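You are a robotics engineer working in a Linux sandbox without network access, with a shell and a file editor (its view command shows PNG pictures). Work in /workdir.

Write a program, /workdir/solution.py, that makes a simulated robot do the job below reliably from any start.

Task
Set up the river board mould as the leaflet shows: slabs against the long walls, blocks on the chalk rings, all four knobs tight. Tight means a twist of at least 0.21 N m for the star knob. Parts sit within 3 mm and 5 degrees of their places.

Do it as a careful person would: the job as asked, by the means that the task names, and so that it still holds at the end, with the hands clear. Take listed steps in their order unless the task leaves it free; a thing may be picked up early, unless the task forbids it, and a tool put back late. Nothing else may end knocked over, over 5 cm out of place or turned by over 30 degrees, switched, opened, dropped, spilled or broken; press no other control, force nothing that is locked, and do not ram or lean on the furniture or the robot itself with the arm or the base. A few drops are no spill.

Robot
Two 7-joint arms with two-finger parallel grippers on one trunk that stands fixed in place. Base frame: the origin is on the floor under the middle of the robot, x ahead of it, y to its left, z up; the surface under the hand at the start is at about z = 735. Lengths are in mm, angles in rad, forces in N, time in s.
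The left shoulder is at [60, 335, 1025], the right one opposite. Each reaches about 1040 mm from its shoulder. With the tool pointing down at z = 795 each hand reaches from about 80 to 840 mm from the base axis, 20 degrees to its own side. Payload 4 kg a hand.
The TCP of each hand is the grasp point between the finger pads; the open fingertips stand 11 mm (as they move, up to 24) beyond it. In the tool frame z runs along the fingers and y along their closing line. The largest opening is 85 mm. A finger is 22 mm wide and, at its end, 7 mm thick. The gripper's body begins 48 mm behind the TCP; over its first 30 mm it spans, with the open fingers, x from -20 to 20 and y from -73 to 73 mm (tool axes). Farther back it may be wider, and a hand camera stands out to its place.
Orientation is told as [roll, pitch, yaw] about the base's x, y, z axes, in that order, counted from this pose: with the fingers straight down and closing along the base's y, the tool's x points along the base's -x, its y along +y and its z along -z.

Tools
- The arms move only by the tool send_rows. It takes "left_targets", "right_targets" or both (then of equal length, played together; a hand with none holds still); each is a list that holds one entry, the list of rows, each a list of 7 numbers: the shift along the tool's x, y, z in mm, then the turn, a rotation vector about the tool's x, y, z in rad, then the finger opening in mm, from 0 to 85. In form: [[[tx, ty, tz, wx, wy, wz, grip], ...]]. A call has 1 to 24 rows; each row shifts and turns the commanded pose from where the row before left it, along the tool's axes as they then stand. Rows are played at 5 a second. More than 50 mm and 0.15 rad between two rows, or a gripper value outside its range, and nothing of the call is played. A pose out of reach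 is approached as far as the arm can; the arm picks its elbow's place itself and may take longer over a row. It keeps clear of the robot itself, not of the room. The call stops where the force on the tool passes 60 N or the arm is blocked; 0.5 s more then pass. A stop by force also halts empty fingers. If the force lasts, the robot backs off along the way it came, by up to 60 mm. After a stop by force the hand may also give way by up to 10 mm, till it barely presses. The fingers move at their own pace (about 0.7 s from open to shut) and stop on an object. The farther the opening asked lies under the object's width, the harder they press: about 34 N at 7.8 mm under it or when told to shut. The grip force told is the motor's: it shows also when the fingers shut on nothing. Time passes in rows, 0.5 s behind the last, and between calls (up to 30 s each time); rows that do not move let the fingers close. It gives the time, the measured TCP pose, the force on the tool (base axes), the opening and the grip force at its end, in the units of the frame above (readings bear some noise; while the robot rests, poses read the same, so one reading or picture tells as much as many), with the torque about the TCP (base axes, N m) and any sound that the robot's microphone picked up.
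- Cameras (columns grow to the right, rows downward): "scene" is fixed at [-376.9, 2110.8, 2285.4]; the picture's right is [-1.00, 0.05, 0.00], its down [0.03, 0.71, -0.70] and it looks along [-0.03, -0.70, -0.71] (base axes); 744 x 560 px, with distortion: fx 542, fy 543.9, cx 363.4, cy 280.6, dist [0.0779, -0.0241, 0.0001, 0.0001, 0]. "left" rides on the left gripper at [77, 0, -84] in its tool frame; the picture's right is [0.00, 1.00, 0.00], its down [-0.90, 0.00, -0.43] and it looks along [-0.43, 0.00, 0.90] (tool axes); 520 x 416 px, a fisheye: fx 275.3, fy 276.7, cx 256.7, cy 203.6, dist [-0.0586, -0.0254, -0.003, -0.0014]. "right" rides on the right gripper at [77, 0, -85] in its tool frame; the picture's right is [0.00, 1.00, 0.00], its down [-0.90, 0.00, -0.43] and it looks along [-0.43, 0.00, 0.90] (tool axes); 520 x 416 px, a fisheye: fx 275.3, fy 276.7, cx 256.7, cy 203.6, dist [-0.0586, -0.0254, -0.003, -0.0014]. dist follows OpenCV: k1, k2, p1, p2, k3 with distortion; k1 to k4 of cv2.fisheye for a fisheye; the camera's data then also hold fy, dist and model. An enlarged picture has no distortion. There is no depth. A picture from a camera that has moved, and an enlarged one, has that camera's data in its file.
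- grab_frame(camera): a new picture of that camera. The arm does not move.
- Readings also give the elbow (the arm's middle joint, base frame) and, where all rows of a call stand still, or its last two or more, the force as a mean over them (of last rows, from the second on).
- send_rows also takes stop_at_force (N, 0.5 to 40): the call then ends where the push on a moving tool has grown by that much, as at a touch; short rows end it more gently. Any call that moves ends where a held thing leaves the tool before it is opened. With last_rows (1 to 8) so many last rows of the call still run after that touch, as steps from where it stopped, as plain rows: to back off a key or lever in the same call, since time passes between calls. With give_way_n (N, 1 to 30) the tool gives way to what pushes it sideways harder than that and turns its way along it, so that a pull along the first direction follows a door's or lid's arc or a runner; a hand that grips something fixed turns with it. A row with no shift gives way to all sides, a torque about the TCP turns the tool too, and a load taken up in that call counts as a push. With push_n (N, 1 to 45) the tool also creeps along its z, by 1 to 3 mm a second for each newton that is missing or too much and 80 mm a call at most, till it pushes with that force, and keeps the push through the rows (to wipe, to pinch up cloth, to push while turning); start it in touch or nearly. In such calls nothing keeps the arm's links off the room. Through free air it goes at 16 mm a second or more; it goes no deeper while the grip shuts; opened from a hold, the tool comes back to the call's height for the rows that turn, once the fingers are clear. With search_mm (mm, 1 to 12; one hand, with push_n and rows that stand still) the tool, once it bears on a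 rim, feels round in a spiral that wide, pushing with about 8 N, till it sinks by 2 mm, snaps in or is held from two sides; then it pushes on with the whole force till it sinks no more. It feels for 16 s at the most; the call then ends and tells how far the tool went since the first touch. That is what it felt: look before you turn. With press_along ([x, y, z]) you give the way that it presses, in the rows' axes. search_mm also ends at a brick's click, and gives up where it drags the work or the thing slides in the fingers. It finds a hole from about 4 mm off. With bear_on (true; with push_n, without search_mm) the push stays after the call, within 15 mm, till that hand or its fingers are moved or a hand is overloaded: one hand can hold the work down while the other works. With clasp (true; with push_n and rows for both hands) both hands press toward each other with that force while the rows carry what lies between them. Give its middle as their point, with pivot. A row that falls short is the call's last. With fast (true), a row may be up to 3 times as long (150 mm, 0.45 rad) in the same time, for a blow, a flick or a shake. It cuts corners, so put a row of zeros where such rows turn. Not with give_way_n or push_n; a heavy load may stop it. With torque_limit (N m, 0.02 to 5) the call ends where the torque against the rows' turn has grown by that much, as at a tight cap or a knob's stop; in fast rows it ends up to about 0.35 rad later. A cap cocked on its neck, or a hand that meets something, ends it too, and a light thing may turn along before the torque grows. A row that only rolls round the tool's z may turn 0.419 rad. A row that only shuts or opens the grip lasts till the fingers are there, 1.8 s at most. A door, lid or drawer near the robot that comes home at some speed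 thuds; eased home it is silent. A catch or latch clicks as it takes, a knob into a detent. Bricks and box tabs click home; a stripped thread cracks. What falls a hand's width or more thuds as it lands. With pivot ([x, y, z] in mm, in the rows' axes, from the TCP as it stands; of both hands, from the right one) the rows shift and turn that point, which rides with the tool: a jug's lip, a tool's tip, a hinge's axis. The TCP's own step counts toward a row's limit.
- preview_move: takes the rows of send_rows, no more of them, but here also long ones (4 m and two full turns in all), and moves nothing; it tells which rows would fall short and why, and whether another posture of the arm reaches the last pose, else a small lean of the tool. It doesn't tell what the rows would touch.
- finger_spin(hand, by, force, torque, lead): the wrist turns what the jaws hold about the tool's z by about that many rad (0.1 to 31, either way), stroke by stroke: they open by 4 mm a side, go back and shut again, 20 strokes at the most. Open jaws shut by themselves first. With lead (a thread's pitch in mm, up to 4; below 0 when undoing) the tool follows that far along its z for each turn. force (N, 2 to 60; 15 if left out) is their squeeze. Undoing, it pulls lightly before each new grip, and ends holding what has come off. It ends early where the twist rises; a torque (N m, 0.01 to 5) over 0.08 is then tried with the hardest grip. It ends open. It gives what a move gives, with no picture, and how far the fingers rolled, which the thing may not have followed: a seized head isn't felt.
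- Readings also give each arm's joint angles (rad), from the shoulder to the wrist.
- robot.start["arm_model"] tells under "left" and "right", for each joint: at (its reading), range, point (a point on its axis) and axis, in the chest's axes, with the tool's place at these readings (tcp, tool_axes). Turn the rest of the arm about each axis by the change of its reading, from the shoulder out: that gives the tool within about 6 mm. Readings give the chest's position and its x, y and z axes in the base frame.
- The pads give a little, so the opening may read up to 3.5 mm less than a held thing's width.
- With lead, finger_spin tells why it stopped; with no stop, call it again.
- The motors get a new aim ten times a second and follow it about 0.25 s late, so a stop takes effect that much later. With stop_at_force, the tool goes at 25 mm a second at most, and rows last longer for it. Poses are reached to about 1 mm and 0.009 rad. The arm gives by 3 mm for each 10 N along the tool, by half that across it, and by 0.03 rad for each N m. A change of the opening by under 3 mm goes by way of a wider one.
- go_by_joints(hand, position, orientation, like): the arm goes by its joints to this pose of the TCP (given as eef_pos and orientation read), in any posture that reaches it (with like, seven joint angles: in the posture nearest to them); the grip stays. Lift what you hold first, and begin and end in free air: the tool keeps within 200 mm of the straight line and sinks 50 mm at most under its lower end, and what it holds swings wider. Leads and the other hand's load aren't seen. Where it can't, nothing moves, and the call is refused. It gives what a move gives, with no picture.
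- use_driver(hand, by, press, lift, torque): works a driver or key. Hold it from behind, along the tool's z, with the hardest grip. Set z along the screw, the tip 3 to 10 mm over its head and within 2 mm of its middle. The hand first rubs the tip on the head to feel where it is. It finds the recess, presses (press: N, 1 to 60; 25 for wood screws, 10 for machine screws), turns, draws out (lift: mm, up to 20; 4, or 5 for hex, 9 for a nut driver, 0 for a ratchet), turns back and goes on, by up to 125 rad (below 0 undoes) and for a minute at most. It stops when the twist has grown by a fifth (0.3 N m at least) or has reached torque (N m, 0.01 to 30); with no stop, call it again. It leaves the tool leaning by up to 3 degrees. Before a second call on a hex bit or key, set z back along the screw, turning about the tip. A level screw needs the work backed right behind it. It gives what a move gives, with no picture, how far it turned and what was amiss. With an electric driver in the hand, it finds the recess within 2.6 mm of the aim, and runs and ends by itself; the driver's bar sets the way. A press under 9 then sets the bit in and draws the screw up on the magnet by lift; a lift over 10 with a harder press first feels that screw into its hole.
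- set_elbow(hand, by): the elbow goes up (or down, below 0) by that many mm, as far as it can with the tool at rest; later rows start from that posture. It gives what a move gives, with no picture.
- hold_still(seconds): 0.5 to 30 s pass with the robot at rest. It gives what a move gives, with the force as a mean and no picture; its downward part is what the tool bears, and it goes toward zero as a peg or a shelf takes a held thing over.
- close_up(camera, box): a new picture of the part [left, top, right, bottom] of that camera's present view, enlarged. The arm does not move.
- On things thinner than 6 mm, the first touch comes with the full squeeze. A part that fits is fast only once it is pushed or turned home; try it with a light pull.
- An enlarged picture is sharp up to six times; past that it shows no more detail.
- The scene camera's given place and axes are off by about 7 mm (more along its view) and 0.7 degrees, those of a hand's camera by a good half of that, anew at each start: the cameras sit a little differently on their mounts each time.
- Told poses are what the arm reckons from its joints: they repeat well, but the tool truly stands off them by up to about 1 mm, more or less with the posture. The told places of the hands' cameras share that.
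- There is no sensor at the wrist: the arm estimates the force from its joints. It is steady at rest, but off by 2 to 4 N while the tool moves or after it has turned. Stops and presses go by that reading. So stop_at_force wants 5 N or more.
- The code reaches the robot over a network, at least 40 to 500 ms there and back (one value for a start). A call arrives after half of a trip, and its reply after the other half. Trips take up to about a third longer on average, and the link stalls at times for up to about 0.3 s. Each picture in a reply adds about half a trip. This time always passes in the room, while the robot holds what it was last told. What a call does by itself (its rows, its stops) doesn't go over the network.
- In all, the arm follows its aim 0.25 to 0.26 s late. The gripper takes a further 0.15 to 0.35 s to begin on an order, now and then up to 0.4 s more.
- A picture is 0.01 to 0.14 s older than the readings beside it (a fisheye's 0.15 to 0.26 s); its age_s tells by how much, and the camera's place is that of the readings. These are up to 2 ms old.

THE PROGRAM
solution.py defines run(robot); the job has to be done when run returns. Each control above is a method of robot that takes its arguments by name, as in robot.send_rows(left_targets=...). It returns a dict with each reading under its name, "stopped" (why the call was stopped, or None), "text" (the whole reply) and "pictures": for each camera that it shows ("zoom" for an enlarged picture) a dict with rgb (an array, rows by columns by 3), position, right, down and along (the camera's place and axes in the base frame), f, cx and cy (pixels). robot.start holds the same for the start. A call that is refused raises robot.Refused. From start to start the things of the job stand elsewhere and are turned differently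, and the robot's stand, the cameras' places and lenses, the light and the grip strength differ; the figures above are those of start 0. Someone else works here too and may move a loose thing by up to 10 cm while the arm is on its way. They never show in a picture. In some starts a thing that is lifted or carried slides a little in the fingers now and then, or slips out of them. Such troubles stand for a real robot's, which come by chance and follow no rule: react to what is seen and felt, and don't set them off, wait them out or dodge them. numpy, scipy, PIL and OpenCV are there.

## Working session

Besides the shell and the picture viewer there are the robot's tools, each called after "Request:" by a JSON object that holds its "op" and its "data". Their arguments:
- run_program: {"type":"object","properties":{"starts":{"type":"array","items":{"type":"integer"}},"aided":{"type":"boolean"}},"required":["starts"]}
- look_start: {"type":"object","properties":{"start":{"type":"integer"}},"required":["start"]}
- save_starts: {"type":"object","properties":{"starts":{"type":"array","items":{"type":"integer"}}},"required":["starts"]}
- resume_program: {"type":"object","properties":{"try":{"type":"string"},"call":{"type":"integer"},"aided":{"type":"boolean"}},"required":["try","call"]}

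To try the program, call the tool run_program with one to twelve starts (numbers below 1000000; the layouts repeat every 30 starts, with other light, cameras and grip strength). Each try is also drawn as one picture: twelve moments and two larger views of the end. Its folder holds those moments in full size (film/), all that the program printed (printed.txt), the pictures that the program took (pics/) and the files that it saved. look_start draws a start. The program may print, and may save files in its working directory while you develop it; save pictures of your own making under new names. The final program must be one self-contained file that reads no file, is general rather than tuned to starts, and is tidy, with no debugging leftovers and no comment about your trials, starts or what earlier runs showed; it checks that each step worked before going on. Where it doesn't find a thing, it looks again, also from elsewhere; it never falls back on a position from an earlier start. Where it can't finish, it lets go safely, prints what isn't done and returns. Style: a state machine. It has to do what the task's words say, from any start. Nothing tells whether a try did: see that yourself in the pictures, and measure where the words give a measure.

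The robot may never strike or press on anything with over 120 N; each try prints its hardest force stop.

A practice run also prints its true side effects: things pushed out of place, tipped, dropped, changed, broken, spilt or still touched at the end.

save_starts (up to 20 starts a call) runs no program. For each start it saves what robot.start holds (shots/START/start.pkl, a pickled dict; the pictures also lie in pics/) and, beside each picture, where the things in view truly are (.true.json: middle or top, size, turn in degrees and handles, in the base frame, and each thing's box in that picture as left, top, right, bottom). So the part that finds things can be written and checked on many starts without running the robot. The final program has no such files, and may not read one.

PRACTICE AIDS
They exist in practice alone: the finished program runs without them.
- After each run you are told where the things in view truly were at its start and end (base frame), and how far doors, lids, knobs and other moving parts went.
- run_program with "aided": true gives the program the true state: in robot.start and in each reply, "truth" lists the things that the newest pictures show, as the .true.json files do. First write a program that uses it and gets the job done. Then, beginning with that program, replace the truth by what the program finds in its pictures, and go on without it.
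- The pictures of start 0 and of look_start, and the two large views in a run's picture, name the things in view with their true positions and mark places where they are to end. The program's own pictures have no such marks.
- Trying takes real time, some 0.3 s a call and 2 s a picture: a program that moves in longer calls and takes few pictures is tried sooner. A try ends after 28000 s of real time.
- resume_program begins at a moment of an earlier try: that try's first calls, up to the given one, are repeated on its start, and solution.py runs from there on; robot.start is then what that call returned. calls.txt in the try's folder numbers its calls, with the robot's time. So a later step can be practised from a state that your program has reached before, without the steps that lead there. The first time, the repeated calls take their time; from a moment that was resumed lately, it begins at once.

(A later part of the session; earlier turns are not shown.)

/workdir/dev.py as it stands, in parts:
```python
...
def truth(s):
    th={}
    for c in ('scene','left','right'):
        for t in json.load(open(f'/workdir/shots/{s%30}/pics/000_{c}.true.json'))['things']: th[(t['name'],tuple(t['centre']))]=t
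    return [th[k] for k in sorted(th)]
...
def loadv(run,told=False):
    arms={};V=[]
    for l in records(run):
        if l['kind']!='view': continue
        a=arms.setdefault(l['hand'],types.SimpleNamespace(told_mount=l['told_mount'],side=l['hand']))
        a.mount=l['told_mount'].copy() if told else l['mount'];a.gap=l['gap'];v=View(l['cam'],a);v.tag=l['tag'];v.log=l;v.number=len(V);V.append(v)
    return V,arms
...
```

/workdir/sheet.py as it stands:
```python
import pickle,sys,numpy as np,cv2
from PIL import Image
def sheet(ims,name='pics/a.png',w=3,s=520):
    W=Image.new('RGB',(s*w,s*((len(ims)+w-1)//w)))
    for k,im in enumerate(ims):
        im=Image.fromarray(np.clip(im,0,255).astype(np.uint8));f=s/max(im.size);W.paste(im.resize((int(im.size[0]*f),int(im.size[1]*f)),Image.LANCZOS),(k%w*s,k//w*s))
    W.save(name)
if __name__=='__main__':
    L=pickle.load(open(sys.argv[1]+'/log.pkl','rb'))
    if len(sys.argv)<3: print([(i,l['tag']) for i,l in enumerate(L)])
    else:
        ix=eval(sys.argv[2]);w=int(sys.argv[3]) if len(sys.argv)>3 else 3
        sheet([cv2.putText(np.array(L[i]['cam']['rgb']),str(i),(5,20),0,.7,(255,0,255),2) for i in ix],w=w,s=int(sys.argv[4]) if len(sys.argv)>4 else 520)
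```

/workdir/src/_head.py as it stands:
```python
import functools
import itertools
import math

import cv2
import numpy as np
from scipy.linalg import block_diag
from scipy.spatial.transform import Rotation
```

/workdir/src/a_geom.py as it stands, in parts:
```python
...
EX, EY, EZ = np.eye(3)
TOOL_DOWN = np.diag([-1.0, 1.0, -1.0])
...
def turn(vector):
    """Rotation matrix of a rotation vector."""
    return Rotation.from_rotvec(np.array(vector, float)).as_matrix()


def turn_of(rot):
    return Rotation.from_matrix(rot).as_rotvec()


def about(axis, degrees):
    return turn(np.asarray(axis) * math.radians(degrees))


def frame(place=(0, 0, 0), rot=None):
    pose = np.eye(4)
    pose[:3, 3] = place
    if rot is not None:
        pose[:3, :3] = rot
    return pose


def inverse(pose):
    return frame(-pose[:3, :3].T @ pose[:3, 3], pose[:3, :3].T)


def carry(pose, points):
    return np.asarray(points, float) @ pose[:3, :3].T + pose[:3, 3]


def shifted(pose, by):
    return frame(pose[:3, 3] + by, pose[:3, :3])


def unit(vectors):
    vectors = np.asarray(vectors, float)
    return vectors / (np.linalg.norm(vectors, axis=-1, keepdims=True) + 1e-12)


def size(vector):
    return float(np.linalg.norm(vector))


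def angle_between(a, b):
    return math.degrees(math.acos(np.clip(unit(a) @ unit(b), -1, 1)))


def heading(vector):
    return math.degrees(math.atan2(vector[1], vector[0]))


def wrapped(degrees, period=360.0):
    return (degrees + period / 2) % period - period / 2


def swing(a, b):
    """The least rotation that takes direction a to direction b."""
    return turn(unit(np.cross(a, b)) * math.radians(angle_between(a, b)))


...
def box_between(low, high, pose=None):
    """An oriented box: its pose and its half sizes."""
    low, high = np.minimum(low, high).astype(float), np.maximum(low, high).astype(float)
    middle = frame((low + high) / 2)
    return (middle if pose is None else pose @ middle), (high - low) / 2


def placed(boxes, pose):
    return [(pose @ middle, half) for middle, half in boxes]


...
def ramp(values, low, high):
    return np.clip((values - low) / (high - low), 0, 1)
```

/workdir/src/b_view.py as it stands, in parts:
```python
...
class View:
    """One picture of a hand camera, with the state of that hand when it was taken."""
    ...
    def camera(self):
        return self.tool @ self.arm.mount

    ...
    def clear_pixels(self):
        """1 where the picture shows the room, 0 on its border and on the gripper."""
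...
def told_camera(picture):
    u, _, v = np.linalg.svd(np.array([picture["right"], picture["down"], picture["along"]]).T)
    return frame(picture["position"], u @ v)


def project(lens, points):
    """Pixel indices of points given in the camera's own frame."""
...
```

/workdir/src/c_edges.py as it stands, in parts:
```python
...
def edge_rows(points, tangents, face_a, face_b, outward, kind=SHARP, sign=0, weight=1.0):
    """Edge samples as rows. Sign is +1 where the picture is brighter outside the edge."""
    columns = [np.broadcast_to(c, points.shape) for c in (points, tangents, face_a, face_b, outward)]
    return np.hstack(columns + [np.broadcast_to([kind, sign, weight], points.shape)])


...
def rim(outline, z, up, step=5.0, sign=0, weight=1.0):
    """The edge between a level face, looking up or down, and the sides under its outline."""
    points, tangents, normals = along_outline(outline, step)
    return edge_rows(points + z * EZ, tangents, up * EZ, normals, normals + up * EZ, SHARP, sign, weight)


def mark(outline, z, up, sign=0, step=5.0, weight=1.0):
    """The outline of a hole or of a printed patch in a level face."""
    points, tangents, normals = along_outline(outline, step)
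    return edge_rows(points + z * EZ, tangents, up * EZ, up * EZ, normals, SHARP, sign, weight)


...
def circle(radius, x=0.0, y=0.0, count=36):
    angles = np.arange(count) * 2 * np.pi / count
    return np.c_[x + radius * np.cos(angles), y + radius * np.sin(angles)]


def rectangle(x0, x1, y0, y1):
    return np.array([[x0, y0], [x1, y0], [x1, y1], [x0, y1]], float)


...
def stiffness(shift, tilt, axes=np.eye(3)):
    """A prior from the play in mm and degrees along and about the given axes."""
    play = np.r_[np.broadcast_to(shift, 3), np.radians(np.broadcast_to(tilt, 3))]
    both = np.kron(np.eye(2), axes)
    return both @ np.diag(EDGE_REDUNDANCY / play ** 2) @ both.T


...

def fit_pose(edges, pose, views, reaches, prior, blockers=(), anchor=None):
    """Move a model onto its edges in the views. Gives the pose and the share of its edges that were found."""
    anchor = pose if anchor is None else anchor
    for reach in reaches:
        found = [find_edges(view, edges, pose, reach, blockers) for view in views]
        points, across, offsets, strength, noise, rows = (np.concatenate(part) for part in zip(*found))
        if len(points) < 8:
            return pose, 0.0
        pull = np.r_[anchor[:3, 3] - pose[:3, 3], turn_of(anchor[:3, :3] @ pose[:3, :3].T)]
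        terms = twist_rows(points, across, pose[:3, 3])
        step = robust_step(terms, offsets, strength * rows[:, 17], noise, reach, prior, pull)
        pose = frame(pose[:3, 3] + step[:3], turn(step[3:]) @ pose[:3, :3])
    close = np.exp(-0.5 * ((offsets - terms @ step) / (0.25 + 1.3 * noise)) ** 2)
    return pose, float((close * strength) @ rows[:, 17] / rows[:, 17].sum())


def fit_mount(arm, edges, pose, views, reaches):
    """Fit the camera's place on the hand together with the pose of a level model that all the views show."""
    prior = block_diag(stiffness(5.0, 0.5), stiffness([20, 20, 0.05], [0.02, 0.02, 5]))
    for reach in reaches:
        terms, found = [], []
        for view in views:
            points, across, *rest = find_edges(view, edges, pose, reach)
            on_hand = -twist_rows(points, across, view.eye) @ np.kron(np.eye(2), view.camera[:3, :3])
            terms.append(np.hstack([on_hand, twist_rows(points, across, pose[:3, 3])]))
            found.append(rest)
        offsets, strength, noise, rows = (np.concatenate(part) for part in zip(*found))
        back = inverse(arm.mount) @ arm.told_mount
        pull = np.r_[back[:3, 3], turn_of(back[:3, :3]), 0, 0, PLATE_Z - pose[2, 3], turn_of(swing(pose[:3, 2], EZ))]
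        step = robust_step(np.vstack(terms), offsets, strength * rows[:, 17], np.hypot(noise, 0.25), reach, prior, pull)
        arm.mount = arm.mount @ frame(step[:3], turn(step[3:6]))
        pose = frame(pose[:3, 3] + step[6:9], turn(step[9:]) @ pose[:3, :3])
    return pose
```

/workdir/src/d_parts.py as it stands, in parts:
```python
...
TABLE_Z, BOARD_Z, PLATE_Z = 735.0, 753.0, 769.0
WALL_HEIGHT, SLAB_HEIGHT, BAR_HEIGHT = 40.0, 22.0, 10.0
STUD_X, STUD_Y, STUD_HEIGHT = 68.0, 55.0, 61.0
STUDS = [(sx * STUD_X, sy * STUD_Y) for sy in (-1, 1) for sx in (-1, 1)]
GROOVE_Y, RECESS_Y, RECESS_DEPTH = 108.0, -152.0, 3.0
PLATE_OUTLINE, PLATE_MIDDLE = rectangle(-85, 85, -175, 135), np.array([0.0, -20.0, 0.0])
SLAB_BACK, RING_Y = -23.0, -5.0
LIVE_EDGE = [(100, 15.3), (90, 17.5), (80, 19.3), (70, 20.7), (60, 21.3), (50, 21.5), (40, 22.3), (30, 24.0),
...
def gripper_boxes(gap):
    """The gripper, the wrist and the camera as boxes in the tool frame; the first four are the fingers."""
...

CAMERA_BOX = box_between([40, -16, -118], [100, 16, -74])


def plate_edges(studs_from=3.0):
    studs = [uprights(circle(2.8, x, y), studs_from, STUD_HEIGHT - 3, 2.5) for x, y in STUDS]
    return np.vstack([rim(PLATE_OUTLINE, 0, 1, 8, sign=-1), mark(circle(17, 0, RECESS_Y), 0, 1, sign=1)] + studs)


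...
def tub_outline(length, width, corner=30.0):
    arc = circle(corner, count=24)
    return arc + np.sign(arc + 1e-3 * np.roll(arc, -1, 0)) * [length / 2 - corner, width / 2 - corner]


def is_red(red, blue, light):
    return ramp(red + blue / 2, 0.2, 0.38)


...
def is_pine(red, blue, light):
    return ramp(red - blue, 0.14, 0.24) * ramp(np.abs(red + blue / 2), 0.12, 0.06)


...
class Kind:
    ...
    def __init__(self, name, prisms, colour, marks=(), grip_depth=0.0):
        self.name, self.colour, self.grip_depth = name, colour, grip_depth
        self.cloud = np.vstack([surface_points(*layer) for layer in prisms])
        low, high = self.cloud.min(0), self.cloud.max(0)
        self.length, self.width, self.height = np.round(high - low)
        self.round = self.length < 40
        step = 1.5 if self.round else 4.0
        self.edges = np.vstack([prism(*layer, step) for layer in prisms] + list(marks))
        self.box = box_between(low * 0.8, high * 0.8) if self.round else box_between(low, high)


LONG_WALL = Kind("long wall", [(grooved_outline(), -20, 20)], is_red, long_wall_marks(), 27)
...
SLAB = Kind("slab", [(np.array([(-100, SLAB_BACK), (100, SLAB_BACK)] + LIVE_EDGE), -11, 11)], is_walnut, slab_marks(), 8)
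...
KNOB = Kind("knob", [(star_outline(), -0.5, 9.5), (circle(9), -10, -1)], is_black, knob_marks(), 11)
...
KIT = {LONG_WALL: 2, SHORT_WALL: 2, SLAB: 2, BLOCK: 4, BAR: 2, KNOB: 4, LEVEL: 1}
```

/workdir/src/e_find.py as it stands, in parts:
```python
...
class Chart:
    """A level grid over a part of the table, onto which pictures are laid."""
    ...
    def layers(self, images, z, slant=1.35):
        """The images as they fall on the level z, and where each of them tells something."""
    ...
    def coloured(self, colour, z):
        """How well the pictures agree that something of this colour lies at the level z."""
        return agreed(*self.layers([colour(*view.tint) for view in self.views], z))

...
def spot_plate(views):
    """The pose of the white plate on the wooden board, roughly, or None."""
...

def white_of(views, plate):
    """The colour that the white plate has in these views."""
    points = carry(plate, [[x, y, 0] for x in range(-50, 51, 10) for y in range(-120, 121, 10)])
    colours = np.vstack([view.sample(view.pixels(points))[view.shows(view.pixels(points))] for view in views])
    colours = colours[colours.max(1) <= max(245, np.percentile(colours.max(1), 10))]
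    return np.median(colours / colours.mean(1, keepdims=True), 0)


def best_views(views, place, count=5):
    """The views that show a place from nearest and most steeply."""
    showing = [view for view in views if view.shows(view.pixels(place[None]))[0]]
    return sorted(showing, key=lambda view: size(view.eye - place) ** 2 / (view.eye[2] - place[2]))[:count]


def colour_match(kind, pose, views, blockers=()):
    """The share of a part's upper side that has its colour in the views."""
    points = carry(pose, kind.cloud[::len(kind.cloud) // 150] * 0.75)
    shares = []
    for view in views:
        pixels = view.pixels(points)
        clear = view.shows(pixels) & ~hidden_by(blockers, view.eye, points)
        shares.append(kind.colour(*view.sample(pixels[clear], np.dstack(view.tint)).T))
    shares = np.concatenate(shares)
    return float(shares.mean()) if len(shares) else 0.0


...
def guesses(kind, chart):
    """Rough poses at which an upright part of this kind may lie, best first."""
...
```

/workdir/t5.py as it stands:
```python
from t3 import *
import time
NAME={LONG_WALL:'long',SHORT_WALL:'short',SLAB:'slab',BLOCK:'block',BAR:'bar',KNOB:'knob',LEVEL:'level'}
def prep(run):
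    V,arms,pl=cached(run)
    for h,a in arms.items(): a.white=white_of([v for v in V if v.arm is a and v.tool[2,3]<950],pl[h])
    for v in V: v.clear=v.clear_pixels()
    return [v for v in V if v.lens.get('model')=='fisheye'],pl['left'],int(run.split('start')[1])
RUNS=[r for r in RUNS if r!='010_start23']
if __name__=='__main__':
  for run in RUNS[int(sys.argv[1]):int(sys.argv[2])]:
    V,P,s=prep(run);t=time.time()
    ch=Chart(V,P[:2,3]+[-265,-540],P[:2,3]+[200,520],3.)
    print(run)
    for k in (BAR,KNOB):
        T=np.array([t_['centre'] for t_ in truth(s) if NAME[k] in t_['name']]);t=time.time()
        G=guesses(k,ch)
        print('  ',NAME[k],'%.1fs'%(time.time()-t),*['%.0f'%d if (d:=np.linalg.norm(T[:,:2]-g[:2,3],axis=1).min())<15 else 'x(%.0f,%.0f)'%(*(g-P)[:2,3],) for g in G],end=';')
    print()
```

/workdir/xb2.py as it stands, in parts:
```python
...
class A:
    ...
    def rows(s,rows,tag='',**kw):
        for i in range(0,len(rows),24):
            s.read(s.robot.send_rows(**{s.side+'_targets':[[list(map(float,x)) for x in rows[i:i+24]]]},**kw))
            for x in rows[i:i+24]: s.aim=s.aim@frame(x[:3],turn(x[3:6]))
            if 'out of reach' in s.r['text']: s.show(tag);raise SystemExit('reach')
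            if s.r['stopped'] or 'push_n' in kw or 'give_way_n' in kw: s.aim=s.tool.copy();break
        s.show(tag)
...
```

```bash
cd /workdir && cat >> src/e_find.py <<'E'
def best_fit(kind, starts, views, blockers, reach=6.0, play=(8.0, 10.0)):
    """Fit a part from several first guesses. Gives the best pose and how well edges and colour agree with it."""
    prior = stiffness(*play)
    rough = [fit_pose(kind.edges, start, views, reach * np.array([1, 0.7, 0.45, 0.3]), prior, blockers) for start in starts]
    rough.sort(key=lambda fit: -fit[1] * (0.3 + colour_match(kind, fit[0], views, blockers)))
    fine = [fit_pose(kind.edges, pose, views, (1.5, 1.0, 1.0), prior, blockers) for pose, _ in rough[:3]]
    rated = [(pose, edges * ramp(colour_match(kind, pose, views, blockers), 0.2, 0.6)) for pose, edges in fine]
    pose, rating = max(rated, key=lambda fit: fit[1])
    if kind is LONG_WALL:
        grooves = kind.edges[(np.abs(np.abs(kind.edges[:, 0]) - GROOVE_Y) < 7.1) & (kind.edges[:, 1] > 2)]
        pose = max(spun(pose, 0, 180), key=lambda way: fit_pose(grooves, way, views, (1.0,), stiffness(0.1, 0.01))[1])
    return pose, rating


def spun(pose, *angles):
    return [pose @ frame(rot=about(EZ, angle)) for angle in angles]


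def upright_starts(kind, guess):
    return spun(guess, *{SLAB: (0, 180), KNOB: (0, 20, 40)}.get(kind, (0,)))


E
cat > t6.py <<'E'
from t5 import *
for run in RUNS[int(sys.argv[1]):int(sys.argv[2])]:
    V,P,s=prep(run)
    ch=Chart(V,P[:2,3]+[-265,-540],P[:2,3]+[200,520],3.)
    print(run);t0=time.time()
    for k in KIT:
        T=[t_ for t_ in truth(s) if NAME[k] in t_['name']];C=np.array([t['centre'] for t in T]);o=[];bad=[]
        for g in guesses(k,ch):
            p,q=best_fit(k,upright_starts(k,g),best_views(V,g[:3,3]),[])
            d=np.linalg.norm(C-p[:3,3],axis=1);t=T[d.argmin()];dy=wrapped(heading(p[:3,0])-t['yaw'],360 if k in(LONG_WALL,SLAB) else 180)
            if d.min()<12: o.append('%.2f[%.0f,%.0f,%.0f'%(q,*(p[:3,3]-t['centre']))+('' if k.round else ' y%.0f'%dy)+' t%.0f/%d]'%(angle_between(p[:3,2],EZ),t['tilt']))
            elif q>.15: bad.append('%.2f'%q)
        print('  ',NAME[k],*o,'|',*bad)
    print('%.0fs'%(time.time()-t0))
E
python t6.py 0 3 > /tmp/a.txt & python t6.py 4 8 > /tmp/b.txt; wait; cat /tmp/a.txt /tmp/b.txt | sed 's/-0\([],. ]\)/0\1/g'
```

```text
009_start1
   long 0.70[-2,0,-1 y0 t0/0] 0.66[0,0,1 y0 t1/0] | 0.19 0.34 0.20
   short 0.79[-1,0,0 y0 t3/0] 0.80[-2,0,-1 y1 t2/0] | 0.54 0.56 0.58 0.65
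   slab 0.70[0,0,1 y0 t1/0] 0.70[0,0,1 y0 t1/0] |
   block 0.72[-2,1,-3 t6/0] 0.74[-1,1,0 t6/0] 0.74[-1,1,-1 t4/0] 0.71[-2,0,-2 t4/0] | 0.25 0.49 0.39 0.45 0.42 0.21 0.25
   bar 0.83[-1,-1,1 y1 t2/0] 0.76[1,0,-2 y0 t1/0] |
   knob 0.42[-1,-3,-3 t10/90] 0.66[-1,0,0 t3/0] 0.48[-2,0,-9 t13/0] | 0.67 0.16 0.33 0.18 0.25 0.16 0.17
   level 0.67[0,0,2 t1/0] |
10s
009_start19
   long 0.64[-1,1,-1 y0 t0/0] 0.67[1,1,0 y0 t0/0] | 0.24 0.29
   short 0.74[1,0,3 y0 t1/0] 0.75[1,2,0 y0 t3/0] | 0.48 0.49 0.61 0.57
   slab 0.76[0,0,0 y0 t1/0] 0.75[0,1,1 y0 t2/0] |
   block 0.73[0,2,-1 t4/0] 0.76[0,1,0 t6/0] 0.76[-1,1,-2 t5/0] 0.77[0,1,0 t4/0] | 0.42 0.33 0.39 0.17 0.19 0.44
   bar 0.77[0,0,-3 y0 t1/0] |
   knob 0.62[1,1,0 t11/0] 0.62[0,0,0 t6/0] 0.68[0,0,0 t4/0] | 0.65 0.19 0.26 0.28 0.35 0.30
   level 0.41[1,-1,-4 t5/90] |
8s
009_start27
   long 0.71[0,0,-1 y0 t1/0] 0.69[1,1,0 y0 t0/0] | 0.35 0.28 0.25 0.32 0.33 0.36
   short 0.79[0,0,-1 y-1 t1/0] 0.79[1,1,-3 y-1 t1/0] | 0.47 0.61 0.66 0.49 0.60
   slab 0.76[-1,-1,0 y0 t0/0] 0.76[-1,-1,0 y0 t2/0] |
   block 0.82[-1,1,-1 t5/0] 0.71[0,2,-1 t5/0] 0.76[-1,0,-2 t4/0] 0.75[-1,1,-1 t4/0] | 0.53 0.29 0.21 0.36 0.44 0.19
   bar 0.84[-1,0,-1 y0 t3/0] 0.73[1,-1,2 y0 t1/180] |
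   knob 0.64[1,0,0 t6/0] 0.66[0,0,0 t5/0] 0.70[-1,0,0 t3/0] | 0.70 0.38 0.38 0.38
   level 0.75[-1,0,0 t2/0] |
7s
010_start2
   long 0.65[2,0,-1 y0 t2/0] 0.75[1,0,-4 y0 t1/0] | 0.17
   short 0.77[1,0,-2 y0 t1/0] 0.80[0,1,-3 y0 t1/0] | 0.48 0.48 0.61 0.46 0.54
   slab 0.72[0,-1,0 y0 t1/0] 0.69[0,-1,0 y0 t2/0] |
   block 0.65[-1,1,-1 t5/0] 0.72[0,-1,-4 t12/0] 0.75[-1,0,-2 t9/0] 0.71[0,0,-1 t8/0] | 0.43 0.21 0.34 0.54
   bar 0.69[1,2,-3 y0 t5/0] 0.70[0,-1,-1 y0 t11/10] |
   knob 0.42[-2,-1,-6 t13/90] 0.63[0,0,-1 t4/0] | 0.45 0.41 0.29 0.20
   level 0.65[0,0,1 t4/0] |
8s
010_start8
   long 0.64[1,-2,-3 y-1 t2/0] 0.56[-1,-2,-8 y0 t0/0] | 0.49 0.53 0.31 0.19 0.26 0.15
   short 0.76[1,0,-2 y0 t1/0] 0.70[5,-2,-6 y-1 t3/0] | 0.44 0.43 0.44 0.55 0.49 0.42
   slab 0.63[-1,-2,2 y-1 t6/0] 0.71[-1,-1,3 y0 t1/0] |
   block 0.69[-1,0,1 t9/0] 0.85[0,-1,-2 t4/0] 0.77[-1,-1,-3 t6/0] 0.63[-1,-1,-1 t4/0] | 0.30 0.37 0.50 0.35
   bar 0.67[3,-1,1 y0 t2/0] 0.71[-1,1,1 y0 t4/0] |
   knob 0.70[0,0,1 t1/0] 0.64[1,-1,2 t7/0] 0.59[-1,0,0 t6/0] | 0.21 0.70 0.28 0.23 0.18 0.15
   level 0.73[-1,0,1 t2/0] |
8s
010_start9
   long 0.60[3,-1,0 y0 t1/0] 0.61[3,0,2 y0 t0/0] | 0.37 0.36
   short 0.59[1,-4,-1 y0 t10/0] 0.79[1,0,-1 y1 t3/0] | 0.46 0.46 0.53 0.58
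   slab 0.54[0,-3,-1 y0 t7/0] 0.68[0,0,1 y0 t2/0] |
   block 0.60[1,2,-3 t7/0] 0.61[-2,1,-3 t10/0] 0.60[-1,1,0 t6/0] 0.62[-1,2,-3 t12/0] | 0.29 0.35 0.30 0.54
   bar 0.80[0,1,-2 y0 t3/0] 0.63[1,-2,2 y0 t1/0] |
   knob 0.58[0,1,1 t2/0] 0.57[1,0,0 t3/0] 0.56[1,0,0 t4/0] | 0.17 0.68 0.25 0.25 0.24 0.27
   level 0.38[-1,0,-8 t7/90] |
10s
010_start11
   long 0.78[-1,2,-2 y0 t3/0] 0.67[-1,0,-2 y0 t0/0] | 0.42 0.41 0.26
   short 0.83[1,0,-3 y0 t1/0] 0.76[0,0,-1 y0 t2/0] | 0.50 0.51 0.61 0.66 0.57
   slab 0.66[-1,-1,1 y0 t1/0] 0.58[-1,-2,1 y-1 t2/0] | 0.27
   block 0.58[-1,1,0 t5/0] 0.65[-1,0,0 t6/0] 0.72[-2,1,0 t6/0] 0.65[-2,1,-3 t3/0] | 0.52 0.38 0.25 0.27 0.17 0.42
   bar 0.71[-1,1,3 y0 t13/13] 0.65[-2,-1,-2 y1 t10/9] |
   knob 0.43[-8,-2,-6 t7/57] 0.56[0,-1,0 t12/0] 0.50[-1,-2,-7 t16/0] | 0.24 0.46 0.22 0.28 0.21 0.18 0.16
   level 0.61[-2,0,1 t4/0] |
8s
```

```bash
cd /workdir && cat >> src/e_find.py <<'E'
def regions(chart, image, least_area):
    """The enclosing rectangles (pose, length, width) of the large connected regions of an image, largest first."""
    mask = cv2.morphologyEx(np.uint8(image > 0.4), cv2.MORPH_OPEN, np.ones((3, 3), np.uint8))
    outlines = cv2.findContours(mask, cv2.RETR_EXTERNAL, cv2.CHAIN_APPROX_NONE)[0]
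    found = []
    for outline in sorted(outlines, key=cv2.contourArea, reverse=True):
        if cv2.contourArea(outline) * chart.cell ** 2 > least_area:
            middle, sides, yaw = cv2.minAreaRect(np.float32(chart.xy[outline[:, 0, 1], outline[:, 0, 0]]))
            found.append((frame([*middle, 0], about(EZ, yaw)), *sides))
    return found


def slide_onto(edges, starts, views, reach):
    """Fit a level outline from several first guesses. Gives the best pose and the share of edges found."""
    prior = stiffness([50, 50, 0.05], [0.01, 0.01, 20])
    return max((fit_pose(edges, start, views, reach * np.array([1, 0.7, 0.5, 0.3, 0.2, 0.12]), prior)
                for start in starts), key=lambda fit: fit[1])


E
cat > t7.py <<'E'
from t5 import *
for run in RUNS:
    V,P,s=prep(run)
    ch=Chart(V,P[:2,3]+[-300,-700],P[:2,3]+[330,700],4.)
    im=ch.layers([is_pine(*v.tint) for v in V],BOARD_Z);m=(im[0]*im[1]).sum(0)/np.maximum(im[1].sum(0),1)
    b,l,w=regions(ch,m,20000)[0];yaw=wrapped(heading(b[:3,0])+(90 if l>w else 0),180)
    B=frame([*b[:2,3],BOARD_Z],about(EZ,yaw));o=[]
    for a,c,n in (([-160,-300],[-160,300],[-1,0,0]),([160,-360],[160,360],[1,0,0]),([-150,-370],[150,-370],[0,-1,0]),([-150,370],[150,370],[0,1,0])):
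        a,c=np.r_[a,0],np.r_[c,0];E=edge_rows(a+(c-a)*np.linspace(0,1,60)[:,None],unit(c-a),EZ,np.array(n,float),np.array(n,float)+EZ)
        p,q=fit_pose(E,B,V,[8,6,4,3,2,1],stiffness([20,20,.01],[.01,.01,1]));o.append(float(np.abs(n)@(inverse(P)@p@frame((a+c)/2))[:3,3].round(1)))
    print(run,(B-P)[:2,3],round(yaw,1),round(l),round(w),o,[((r[0]-P)[:2,3].round(),round(wrapped(heading(r[0][:3,0]),90)),round(r[1]),round(r[2])) for r in regions(ch,ch.coloured(is_blue,770),5000)])
    best=[]
    for L,W,z in itertools.product((300,310,320),(230,240,250),(810,815,820,825)):
        if run not in('009_start27','009_start1'): break
        E=np.vstack([mark(tub_outline(L-7,W-7,26),0,1,1,8),mark(tub_outline(L,W),0,1,-1,8)])
        p,q=slide_onto(E,[frame([P[0,3]+5+L/2,P[1,3]+395+W/2,z])],[V[i] for i in(0,2,3,4)],10);best.append((round(q,2),L,W,z,(p-P)[:2,3]))
    if best: print(sorted(best,key=lambda b:-b[0])[:4])
E
python t7.py | sed 's/array//g'
```

```text
009_start1 [-60. -20.] 0.0 744 328 [-224.0, 104.7, -391.2, 354.3] [(([ 160., -560.]), 0, 280, 312), (([150., 518.]), 0, 164, 204)]
[(0.64, 310, 240, 820, ([154.82, 509.76])), (0.6, 300, 240, 820, ([149.89, 509.61])), (0.59, 300, 250, 825, ([148.33, 511.49])), (0.59, 320, 240, 820, ([159.88, 509.69]))]
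009_start19 [-60. -22.] 0.0 748 328 [-224.7, 104.7, -395.6, 354.3] [(([ 160., -560.]), 0, 280, 312), (([159., 520.]), -4, 169, 203)]
009_start27 [-60. -18.] 0.0 748 328 [-225.4, 103.9, -394.2, 354.6] [(([ 160., -560.]), 0, 280, 312), (([165., 520.]), -10, 215, 204)]
[(0.67, 310, 240, 820, ([155.73, 509.67])), (0.65, 300, 240, 825, ([149.62, 506.37])), (0.63, 300, 240, 820, ([150.75, 509.65])), (0.63, 320, 240, 820, ([160.75, 509.62]))]
010_start0 [-62. -20.] 0.0 744 324 [-224.8, 95.9, -391.9, 354.1] [(([ 158., -560.]), 0, 280, 316), (([150., 512.]), 0, 204, 168)]
010_start2 [-62. -22.] 0.0 748 324 [-224.8, 103.7, -395.0, 348.9] [(([ 160., -560.]), 0, 280, 312), (([150., 516.]), 0, 168, 204)]
010_start8 [-60. -18.] 0.0 748 328 [-225.6, 103.4, -390.3, 354.4] [(([ 160., -558.]), 0, 284, 312), (([154., 518.]), 0, 180, 212)]
010_start9 [-62. -20.] 0.0 744 324 [-224.9, 91.5, -392.5, 354.7] [(([ 156., -560.]), 0, 280, 312), (([167., 507.]), -14, 184, 200)]
010_start11 [-60. -44.] 0.0 328 752 [-225.5, 103.6, -418.6, 330.9] [(([ 158., -572.]), 0, 308, 256), (([169., 488.]), -13, 220, 208)]
010_start13 [-60. -20.] 0.0 752 328 [-224.3, 104.5, -392.5, 354.5] [(([ 154., -562.]), 0, 276, 308), (([156., 546.]), 0, 236, 216)]
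010_start25 [-64. -86.] 0.0 612 328 [-224.9, 91.5, -453.9, 287.6] [(([ 160., -560.]), 0, 280, 312), (([152., 520.]), 0, 160, 200)]
```

```bash
cd /workdir && python - <<'E'
s=open('src/d_parts.py').read()
old=s[s.index("CAMERA_BOX ="):s.index("def plate_edges")]
s=s.replace(old,'''@functools.lru_cache(None)
def gripper_points(gap):
    """Points on the gripper, its wrist and its camera; all but the fingers are taken a little larger."""
    points = []
    for index, (middle, half) in enumerate(gripper_boxes(gap) + [box_between([40, -16, -118], [100, 16, -74])]):
        half = half + (0 if index < 4 else 2)
        step = 3 if index < 4 else 5 if index < 10 else 12
        grid = np.stack(np.meshgrid(*[np.linspace(-h, h, math.ceil(2 * h / step) + 1) for h in half]), -1).reshape(-1, 3)
        points.append(carry(middle, grid[np.isclose(np.abs(grid), half).any(1)]))
    return np.vstack(points)


''')
s=s.replace("SLAB_BACK, RING_Y =","BOARD_OUTLINE = rectangle(-165, 165, -375, 375)\nTUB_LENGTH, TUB_WIDTH, TUB_Z, CLOTH_Z = 310.0, 240.0, 820.0, 765.0\nSLAB_BACK, RING_Y =")
s=s.replace("WALL_HEIGHT, SLAB_HEIGHT, BAR_HEIGHT = 40.0, 22.0, 10.0\n","")
s=s.replace('''def is_red(''','''def tub_edges():
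    return np.vstack([mark(tub_outline(TUB_LENGTH - 7, TUB_WIDTH - 7, 26), 0, 1, 1, 8),
                      mark(tub_outline(TUB_LENGTH, TUB_WIDTH), 0, 1, -1, 8)])


def is_red(''')
s=s.replace("self.length, self.width, self.height = np.round(high - low)","self.length, self.width, self.height = np.round(high - low, 1)\n        self.middle_y = (low[1] + high[1]) / 2")
open('src/d_parts.py','w').write(s)
E
cat > src/f_arm.py <<'E'
# ---------------------------------------------------------------- the arms

UPPER_ARM, FOREARM, HAND_LENGTH = 421.0, 314.0, 309.5


class Setback(Exception):
    """A step did not go as planned."""


class Arm:
    """One arm with its gripper and camera. It keeps both the measured pose (tool) and the commanded one (aim)."""

    def __init__(self, robot, side):
        self.robot, self.side, self.sign = robot, side, 1 if side == "left" else -1
        self.shoulder = np.array([60.0, 330.0 * self.sign, 1025.0])
        self.read(robot.start)
        self.aim, self.opening = self.tool, min(85.0, self.gap)
        picture = robot.start["pictures"][side]
        self.lens = {k: v for k, v in picture.items() if k != "rgb"}
        self.mount = self.told_mount = inverse(self.tool) @ told_camera(picture)
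        self.white = np.ones(3)

    def read(self, reply):
        rot = Rotation.from_euler("xyz", reply[self.side + "_orientation"]).as_matrix()
        self.tool = frame(reply[self.side + "_eef_pos"], rot @ TOOL_DOWN)
        self.gap = reply[self.side + "_finger_gap"]
        self.force = np.array(reply[self.side + "_force"])
        self.elbow = np.array(reply[self.side + "_elbow"])
        self.roll = reply[self.side + "_joint angles"][6]
        self.stopped, self.report = reply.get("stopped"), reply.get("text", "")

    def to_wrist(self, pose):
        return pose[:3, 3] - HAND_LENGTH * pose[:3, 2] - self.shoulder

    def strain(self, pose):
        """How near the joints come to their ends at a pose, with the elbow up: 0 at ease, infinite out of reach."""
        x, y, z = self.to_wrist(pose)
        span = math.hypot(x, y, z)
        if not 255 < span < 731:
            return math.inf
        rise = math.asin(z / span)
        upper = rise + math.acos((span ** 2 + UPPER_ARM ** 2 - FOREARM ** 2) / (2 * span * UPPER_ARM))
        lower = rise - math.acos((span ** 2 + FOREARM ** 2 - UPPER_ARM ** 2) / (2 * span * FOREARM))
        ahead, left = np.array([[x, y, 0], [-y, x, 0]]) / math.hypot(x, y)
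        forearm = math.cos(lower) * ahead + math.sin(lower) * EZ
        along = forearm @ pose[:3, :3]
        folded = (math.sin(lower) * ahead - math.cos(lower) * EZ) @ pose[:3, 2]
        roll = abs(math.atan2(along[1], along[0]))
        margins = ((731 - span) / 30, (span - 255) / 30, (1.53 - upper) / 0.2, (folded - 0.15) / 0.25,
                   (1.95 - math.acos(np.clip(along[2], -1, 1))) / 0.25, (2.88 - roll) / 0.7)
        return math.inf if min(margins) < 0 else sum(2 * max(0, 1 - margin) ** 2 for margin in margins)

    def rows_along(self, poses, openings):
        steps = [inverse(a) @ b for a, b in zip([self.aim] + poses, poses)]
        return [[*np.round(step[:3, 3], 4).tolist(), *np.round(turn_of(step[:3, :3]), 6).tolist(), float(opening)]
                for step, opening in zip(steps, openings)]

    def play(self, poses, openings=None, **options):
        """Run through the poses, a row each. False if the arm was stopped on the way."""
        openings = openings or [self.opening] * len(poses)
        for first in range(0, len(poses), 24):
            batch, grips = poses[first:first + 24], openings[first:first + 24]
            self.read(self.robot.send_rows(**{self.side + "_targets": [self.rows_along(batch, grips)]}, **options))
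            self.opening = grips[-1]
            if "out of reach" in self.report:
                self.aim = self.tool
                raise Setback("a pose was out of reach")
            if "push_n" in options or "now the measured one" in self.report:
                self.aim = self.tool
            else:
                self.aim = nearest_on([self.aim] + batch, self.tool) if self.stopped else batch[-1]
            if self.stopped:
                return False
        return True

    def unwound(self, pose, near=None):
        """A pose as a yaw and a lean; the yaw is counted on the turn that the wrist allows, or near a given one."""
        yaw = heading(-swing(pose[:3, 2], -EZ) @ pose[:3, 0])
        near = self.middle_yaw(pose) if near is None else near
        return near + wrapped(yaw - near), turn_of((about(EZ, yaw) @ TOOL_DOWN).T @ pose[:3, :3])

    def middle_yaw(self, pose):
        return heading(self.to_wrist(pose)) + 180.0 * self.sign

    def path(self, goals, step):
        """Poses along straight lines through the goals, eased at each of them."""
        poses = [self.aim]
        yaw_a, lean_a = self.unwound(self.aim, self.middle_yaw(self.aim) - self.sign * math.degrees(self.roll))
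        for goal in goals:
            start, (yaw_b, lean_b) = poses[-1][:3, 3], self.unwound(goal, yaw_a)
            if abs(yaw_b - yaw_a) > 10:
                yaw_b = self.unwound(goal)[0]
            swept = math.radians(abs(yaw_b - yaw_a)) + size(lean_b - lean_a)
            count = int(max(size(goal[:3, 3] - start) / step, swept / 0.146)) + 1
            speeds = np.r_[0.5, np.ones(count - 1), 0.5] if count > 1 or step > 20 else np.ones(1)
            poses += [frame(start + u * (goal[:3, 3] - start),
                            about(EZ, yaw_a + u * (yaw_b - yaw_a)) @ TOOL_DOWN @ turn(lean_a + u * (lean_b - lean_a)))
                      for u in np.cumsum(speeds) / speeds.sum()]
            yaw_a, lean_a = yaw_b, lean_b
        return poses[1:]

    def move(self, *goals, step=46.0, rest=0, **options):
        poses = self.path(goals, step)
        return self.play(poses + poses[-1:] * rest, **options)

    def go(self, *goals, **options):
        """A move through free air, which nothing should stop."""
        if not self.move(*goals, **options):
            raise Setback("the arm was stopped on its way")

    def sink(self, *stages, force=10.0):
        """Go straight down in stages of (distance, step) until a touch. True if nothing was touched."""
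        steps = [distance / count for distance, step in stages if distance > 0
                 for count in [math.ceil(distance / step)] for _ in range(count)]
        return self.play([shifted(self.aim, -depth * EZ) for depth in np.cumsum(steps)], stop_at_force=force)

    def press(self, poses, force, **options):
        """Run through the poses while pressing straight down."""
        return self.play(poses, push_n=force, press_along=(-self.aim[2, :3]).round(4).tolist(), **options)

    def grip(self, opening, rest=0):
        self.opening = float(np.clip(opening, 0, 85))
        return self.play([self.aim] * (1 + rest))

    def raise_elbow(self):
        """Bring the elbow back on top if it has drifted to a side."""
        sideways = unit(np.cross(EZ, self.to_wrist(self.tool)))
        if abs((self.elbow - self.shoulder) @ sideways) > 140:
            self.read(self.robot.set_elbow(hand=self.side, by=200))
            self.aim = self.tool

    def look(self, at=None, radius=None):
        """A new picture, enlarged round a place where that shows it better."""
        if at is not None:
            point = carry(inverse(self.tool @ self.mount), at)
            middle, half = project(self.lens, point), max(44.0, self.lens["f"] * math.atan2(radius, size(point)))
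            low, high = np.maximum(middle - half, 0), np.minimum(middle + half, (520, 416))
            if half < 150 and (high - low).min() > half:
                reply = self.robot.close_up(camera=self.side, box=[int(v) for v in (*low, *high)])
                return View(reply["pictures"]["zoom"], self)
        return View(self.robot.grab_frame(camera=self.side)["pictures"][self.side], self)


def nearest_on(poses, tool):
    """The pose on a path that comes nearest to the tool's."""
    best = (math.inf, tool)
    for a, b in zip(poses, poses[1:]):
        way = np.r_[b[:3, 3] - a[:3, 3], 100 * turn_of(b[:3, :3] @ a[:3, :3].T)]
        gone = np.r_[tool[:3, 3] - a[:3, 3], 100 * turn_of(tool[:3, :3] @ a[:3, :3].T)]
        part = way * np.clip(gone @ way / (way @ way + 1e-9), 0, 1)
        if size(gone - part) < best[0]:
            best = (size(gone - part), frame(a[:3, 3] + part[:3], turn(part[3:] / 100) @ a[:3, :3]))
    return best[1]


E
cat > src/g_bench.py <<'E'
# ---------------------------------------------------------------- what stands on the table

class Part:
    """One part of the kit. Its slot is None as long as it lies loose."""

    def __init__(self, kind, pose):
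        self.kind, self.pose, self.slot = kind, pose, None

    @property
    def place(self):
        return self.pose[:3, 3]

    @property
    def tilt(self):
        return angle_between(self.pose[:3, 2], EZ)


class Relief:
    """The height of all that stands on the table, on a millimetre grid, also widened by 1 to 7 mm."""

    CORNER, SHAPE = np.array([50, -850]), (1100, 1700)

    def __init__(self, patches, clouds):
        heights = np.full(self.SHAPE, TABLE_Z * 10, np.uint16)
        for outline in sorted(patches, key=lambda outline: outline[0, 2]):
            cv2.fillConvexPoly(heights, np.int32(np.round(outline[:, :2] - self.CORNER)[:, ::-1]), int(outline[0, 2] * 10))
        for cloud in clouds:
            np.maximum.at(heights, self.cells(cloud), np.uint16(cloud[:, 2] * 10))
        self.widened = [cv2.morphologyEx(heights, cv2.MORPH_CLOSE, np.ones((3, 3), np.uint8))]
        for margin in range(7):
            shape = cv2.MORPH_RECT if margin % 2 else cv2.MORPH_CROSS
            self.widened.append(cv2.dilate(self.widened[-1], cv2.getStructuringElement(shape, (3, 3))))

    def cells(self, points):
        return tuple(np.clip(np.round(points[:, :2] - self.CORNER).astype(int), 0, np.subtract(self.SHAPE, 1)).T)

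    def under(self, points, margin=0):
        return self.widened[margin][self.cells(points)] / 10

    def room(self, tool, gap):
        """How many mm the gripper could be off to a side at this pose before it meets something; -1 if it does."""
        points = carry(tool, gripper_points(round(gap)))
        points = points[points[:, 2] - 0.8 < self.under(points, 7)]
        for margin in range(8):
            if (points[:, 2] - 0.8 < self.under(points, margin)).any():
                return margin - 1
        return 7


class Bench:
    """The plate, the board under it, the parts, and the other things that the hands must keep clear of."""

    def __init__(self, plate):
        self.plate, self.board, self.parts, self.clutter = plate, None, [], []

    def loose(self, kind):
        return [part for part in self.parts if part.kind is kind and part.slot is None]

    def blockers(self, *without):
        return [placed([part.kind.box], part.pose)[0] for part in self.parts if part not in without]

    def relief(self, *without):
        patches = [outline_at(self.plate, PLATE_OUTLINE), outline_at(self.board, BOARD_OUTLINE)]
        patches += [outline_at(self.plate, circle(3, x, y, 8), STUD_HEIGHT) for x, y in STUDS]
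        patches += [outline_at(self.plate, rectangle(112 + 0.5 * z, 450, -230, 190), z - 24) for z in range(0, 300, 10)]
        return Relief(patches + self.clutter, [carry(part.pose, part.kind.cloud) for part in self.parts if part not in without])

    def move_plate(self, pose):
        for part in self.parts:
            if part.slot:
                part.pose = pose @ inverse(self.plate) @ part.pose
        self.plate = pose

    def measure_plate(self, views, held=None):
        """Fit the plate, with the walls that are on it, anew. False if it is not where it was."""
        walls = [part for part in self.parts if part.slot and part.kind is LONG_WALL]
        edges = np.vstack([plate_edges()] + [moved_edges(LONG_WALL.edges, wall.slot.pose, 0.3) for wall in walls])
        blockers = self.blockers(held) + ([] if held is None else placed([(held.kind.box[0], held.kind.box[1] + 2)], held.pose))
        near = fit_pose(edges, self.plate, views, (1.5, 1.0, 1.0), stiffness([0.5, 0.5, 0.01], [0.01, 0.01, 0.3]), blockers)
        far = fit_pose(edges, self.plate, views, (8, 6, 4, 2.5, 1.5, 1.0), stiffness([8, 8, 0.01], [0.01, 0.01, 4]), blockers)
        pose, quality = far if far[1] > near[1] + 0.05 else near
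        if quality > 0.4:
            self.move_plate(pose)
        return quality > 0.4

    def map_surroundings(self, views):
        """Find the board, and the large blue things beside it: cloths, one of them in a tub."""
        chart = Chart(views, self.plate[:2, 3] - (330, 700), self.plate[:2, 3] + (330, 700), 4.0)
        layers, seen = chart.layers([is_pine(*view.tint) for view in views], BOARD_Z)
        wood = cv2.morphologyEx(np.float32((layers * seen).sum(0) / np.maximum(seen.sum(0), 1) > 0.4),
                                cv2.MORPH_CLOSE, np.ones((19, 19), np.uint8))
        boards = regions(chart, wood, 1e5)
        if not boards:
            raise Setback("the board was not found")
        pose, length, width = boards[0]
        start = shifted(spun(pose, 90 if length > width else 0)[0], BOARD_Z * EZ)
        self.board = slide_onto(rim(BOARD_OUTLINE, 0, 1, 10), [start], views, 8)[0]
        self.clutter = []
        for pose, length, width in regions(chart, chart.coloured(is_blue, CLOTH_Z), 5000):
            starts = [frame([*(pose[:2, 3] + shift), TUB_Z], about(EZ, heading(self.board[:3, 0]) + yaw))
                      for shift in itertools.product((-24, 0, 24), repeat=2) for yaw in (0, 90)]
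            tub, quality = slide_onto(tub_edges(), starts, best_views(views, shifted(pose, TUB_Z * EZ)[:3, 3] * [1, 0.8, 1], 4), 14)
            self.clutter.append(outline_at(tub, tub_outline(TUB_LENGTH + 2, TUB_WIDTH + 2), 2) if quality > 0.45 else
                                outline_at(pose, rectangle(-length / 2, length / 2, -width / 2, width / 2), CLOTH_Z))

    def is_free(self, kind, pose):
        """Whether a part could lie here: not in the clutter, on the leaflet or inside another part."""
        x, y, _ = carry(inverse(self.plate), pose[:3, 3])
        if x > 112 and -230 < y < 190 or not TABLE_Z < pose[2, 3] < PLATE_Z + 80:
            return False
        if any(cv2.pointPolygonTest(np.float32(outline[:, :2]), tuple(pose[:2, 3]), True) > -10 for outline in self.clutter):
            return False
        points = carry(pose, kind.cloud[::len(kind.cloud) // 150] * 0.7)
        return all((np.abs(carry(inverse(middle), points)) < half + 1).all(1).mean() < 0.15 for middle, half in self.blockers())

    def find(self, kind, chart):
        """Add the parts of a kind that are missing, as far as the chart's views show them."""
        found = []
        for guess in guesses(kind, chart):
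            if self.is_free(kind, guess):
                found.append(fit_lying(kind, guess, best_views(chart.views, guess[:3, 3]), self.blockers()))
        for pose, rating in sorted(found, key=lambda fit: -fit[1]):
            if self.missing(kind) and rating > (0.3 if kind.round else 0.45) and self.is_free(kind, pose):
                self.parts.append(Part(kind, pose))

    def missing(self, kind):
        return KIT[kind] - sum(part.kind is kind for part in self.parts)


def outline_at(pose, outline, z=0.0):
    return np.c_[carry(pose, np.c_[outline, np.zeros(len(outline))])[:, :2], np.full(len(outline), pose[2, 3] + z)]


def moved_edges(edges, pose, weight):
    turned = (edges[:, :15].reshape(-1, 5, 3) @ pose[:3, :3].T).reshape(-1, 15)
    return np.hstack([turned[:, :3] + pose[:3, 3], turned[:, 3:], edges[:, 15:] * [1, 1, weight]])


def fit_lying(kind, guess, views, blockers):
    """Fit a part flat on the board or on the table, or else in whatever way it leans."""
    flats = [frame([*guess[:2, 3], floor + kind.height / 2], about(EZ, heading(guess[:3, 0]))) for floor in (BOARD_Z, TABLE_Z)]
    starts = [start for flat in flats if abs(flat[2, 3] - guess[2, 3]) < 14 for start in upright_starts(kind, flat)]
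    free = best_fit(kind, upright_starts(kind, guess), views, blockers)
    flat = best_fit(kind, starts, views, blockers, play=FLAT_PLAY) if starts else (guess, 0.0)
    return flat if flat[1] > free[1] - (0.2 if kind.round else 0.12) else free


FLAT_PLAY = ([8.0, 8.0, 0.02], [0.02, 0.02, 10.0])


E
python - <<'E'
s=open('/workdir/src/c_edges.py').read()
s=s.replace('''        pose = frame(pose[:3, 3] + step[6:9], turn(step[9:]) @ pose[:3, :3])
    return pose
''','''        pose = frame(pose[:3, 3] + step[6:9], turn(step[9:]) @ pose[:3, :3])
    return pose, share_found(offsets - np.vstack(terms) @ step, strength, noise, rows)


def share_found(misfit, strength, noise, rows):
    close = np.exp(-0.5 * (misfit / (0.25 + 1.3 * noise)) ** 2)
    return float((close * strength) @ rows[:, 17] / rows[:, 17].sum())
''')
s=s.replace('''    close = np.exp(-0.5 * ((offsets - terms @ step) / (0.25 + 1.3 * noise)) ** 2)
    return pose, float((close * strength) @ rows[:, 17] / rows[:, 17].sum())
''','''    return pose, share_found(offsets - terms @ step, strength, noise, rows)
''')
s=s.replace('''    anchor = pose if anchor is None else anchor
    for reach''','''    anchor = pose
    if not views:
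        return pose, 0.0
    for reach''').replace("prior, blockers=(), anchor=None)","prior, blockers=())")
open('/workdir/src/c_edges.py','w').write(s)
s=open('/workdir/src/e_find.py').read()
s=s.replace('''def white_of(''','''def calibrate(arm, plate, views):
    """Set the arm's camera mount and white balance from views of the plate. Gives the plate's pose and the fit."""
    fits = []
    for shift in ((0, 0, 0), (0, 12, 0), (0, -12, 0), (10, 0, 0), (-10, 0, 0)):
        arm.mount = arm.told_mount
        pose, _ = fit_mount(arm, rim(PLATE_OUTLINE, 0, 1, 8, sign=-1), plate @ frame(shift), views, (12, 10, 8, 6, 4, 3, 2))
        fits.append((*fit_mount(arm, plate_edges(), pose, views, (2, 1.5, 1.5, 1, 1, 1)), arm.mount))
        if fits[-1][1] > 0.85:
            break
    pose, quality, arm.mount = max(fits, key=lambda fit: fit[1])
    arm.white = white_of(views, pose)
    return pose, quality


def white_of(''')
s=s.replace("    shares = np.concatenate(shares)\n","    shares = np.concatenate(shares + [[]])\n")
open('/workdir/src/e_find.py','w').write(s)
E
cat > t8.py <<'E'
from dev import *
import time
RUNS=['009_start1','009_start19','009_start27']+['010_start%d'%s for s in (0,2,8,9,11,13,25)]
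for run in RUNS[int(sys.argv[1]):int(sys.argv[2])]:
    V,arms=loadv(run,True);p0=spot_plate(V[:2]);o=[]
    for h,a in arms.items():
        S=[v for v in V if v.arm is a and v.tool[2,3]<950]
        F=[v for v in S if 'model' in v.lens and v.lens['model']=='fisheye']
        p1,q1=calibrate(a,p0,F);m1=a.mount;p,q=calibrate(a,p0,S);d=inverse(a.mount)@m1
        o+=[h[0],round(q1,2),round(q,2),d[:3,3],np.degrees(turn_of(d[:3,:3])),(p1-p)[:2,3]]
    for v in V: v.clear=v.clear_pixels()
    t=time.time();B=Bench(p);B.map_surroundings([v for v in V if v.lens.get('model')=='fisheye'])
    print(run[4:],*o,'board',(B.board-p)[:2,3].round(),[(c.mean(0)-p[:3,3]).round() for c in B.clutter],round(time.time()-t))
E
python t8.py 0 5 > /tmp/a.txt & python t8.py 5 10 > /tmp/b.txt; wait; cat /tmp/a.txt /tmp/b.txt | sed 's/array//g'
```

```text
start1 l 0.91 0.91 [0.46 0.35 0.13] [ 0.07 -0.06 -0.04] [-0.02 -0.06] r 0.9 0.92 [ 0.49 -0.15  0.03] [-0.06 -0.08 -0.  ] [-0.   -0.09] board [-46. -25.] [([ 164., -560.,   -4.]), ([154., 509.,  53.])] 1
start19 l 0.91 0.92 [0.36 0.08 0.14] [ 0.01 -0.03 -0.1 ] [-0.07  0.02] r 0.92 0.93 [0.37 0.21 0.04] [ 0.03 -0.05 -0.01] [-0. -0.] board [-39. -25.] [([ 161., -562.,   -4.]), ([156., 510.,  53.])] 1
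start27 l 0.91 0.92 [ 0.41 -0.02  0.08] [-0.02 -0.04 -0.16] [-0.13  0.02] r 0.91 0.91 [ 0.47 -0.01  0.06] [-0.02 -0.07 -0.03] [-0.01 -0.03] board [-30.   8.] [([ 164., -560.,   -4.]), ([156., 510.,  53.])] 1
start0 l 0.93 0.93 [0.49 0.07 0.06] [ 0.   -0.06 -0.08] [-0.04  0.02] r 0.89 0.89 [0.69 0.15 0.17] [ 0.02 -0.09 -0.06] [-0.02 -0.1 ] board [-36. -21.] [([ 160., -562.,   -4.]), ([155., 508.,  53.])] 1
start2 l 0.89 0.9 [0.61 0.29 0.14] [ 0.04 -0.11  0.01] [ 0.05 -0.18] r 0.9 0.91 [0.54 0.25 0.11] [ 0.05 -0.06 -0.09] [-0.06 -0.01] board [ -8. -20.] [([ 164., -560.,   -4.]), ([156., 511.,  53.])] 1
start8 l 0.91 0.93 [ 0.05 -0.14 -0.05] [-0.03  0.03 -0.19] [-0.15  0.12] r 0.91 0.9 [0.4  0.4  0.15] [ 0.04 -0.04  0.02] [ 0.05 -0.04] board [-36.  12.] [([ 164., -560.,   -4.]), ([158., 506.,  53.])] 1
start9 l 0.87 0.89 [ 0.53 -0.08  0.18] [-0.03 -0.04 -0.19] [-0.09  0.08] r 0.91 0.92 [0.11 0.19 0.1 ] [ 0.02  0.06 -0.27] [-0.15  0.17] board [-24. -19.] [([ 158., -563.,   -4.]), ([155., 508.,  53.])] 1
start11 l 0.89 0.9 [0.35 0.07 0.09] [ 0.   -0.   -0.21] [-0.15  0.12] r 0.89 0.89 [0.49 0.26 0.14] [ 0.04 -0.04 -0.11] [-0.11 -0.04] board [ -8. -19.] [([ 164., -560.,   -4.]), ([156., 510.,  53.])] 1
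start13 l 0.87 0.89 [ 0.82 -0.07  0.3 ] [-0.02 -0.12 -0.07] [-0.02 -0.13] r 0.92 0.92 [0.47 0.14 0.06] [ 0.01 -0.04 -0.13] [-0.07  0.05] board [-48. -31.] [([ 158., -562.,   -4.]), ([189., 545.,  53.])] 1
start25 l 0.88 0.89 [0.64 0.27 0.19] [ 0.05 -0.08 -0.16] [-0.12  0.  ] r 0.9 0.91 [0.76 0.08 0.14] [ 0.01 -0.13  0.05] [ 0.03 -0.15] board [-19. -20.] [([ 164., -560.,   -4.]), ([155., 508.,  53.])] 1
```

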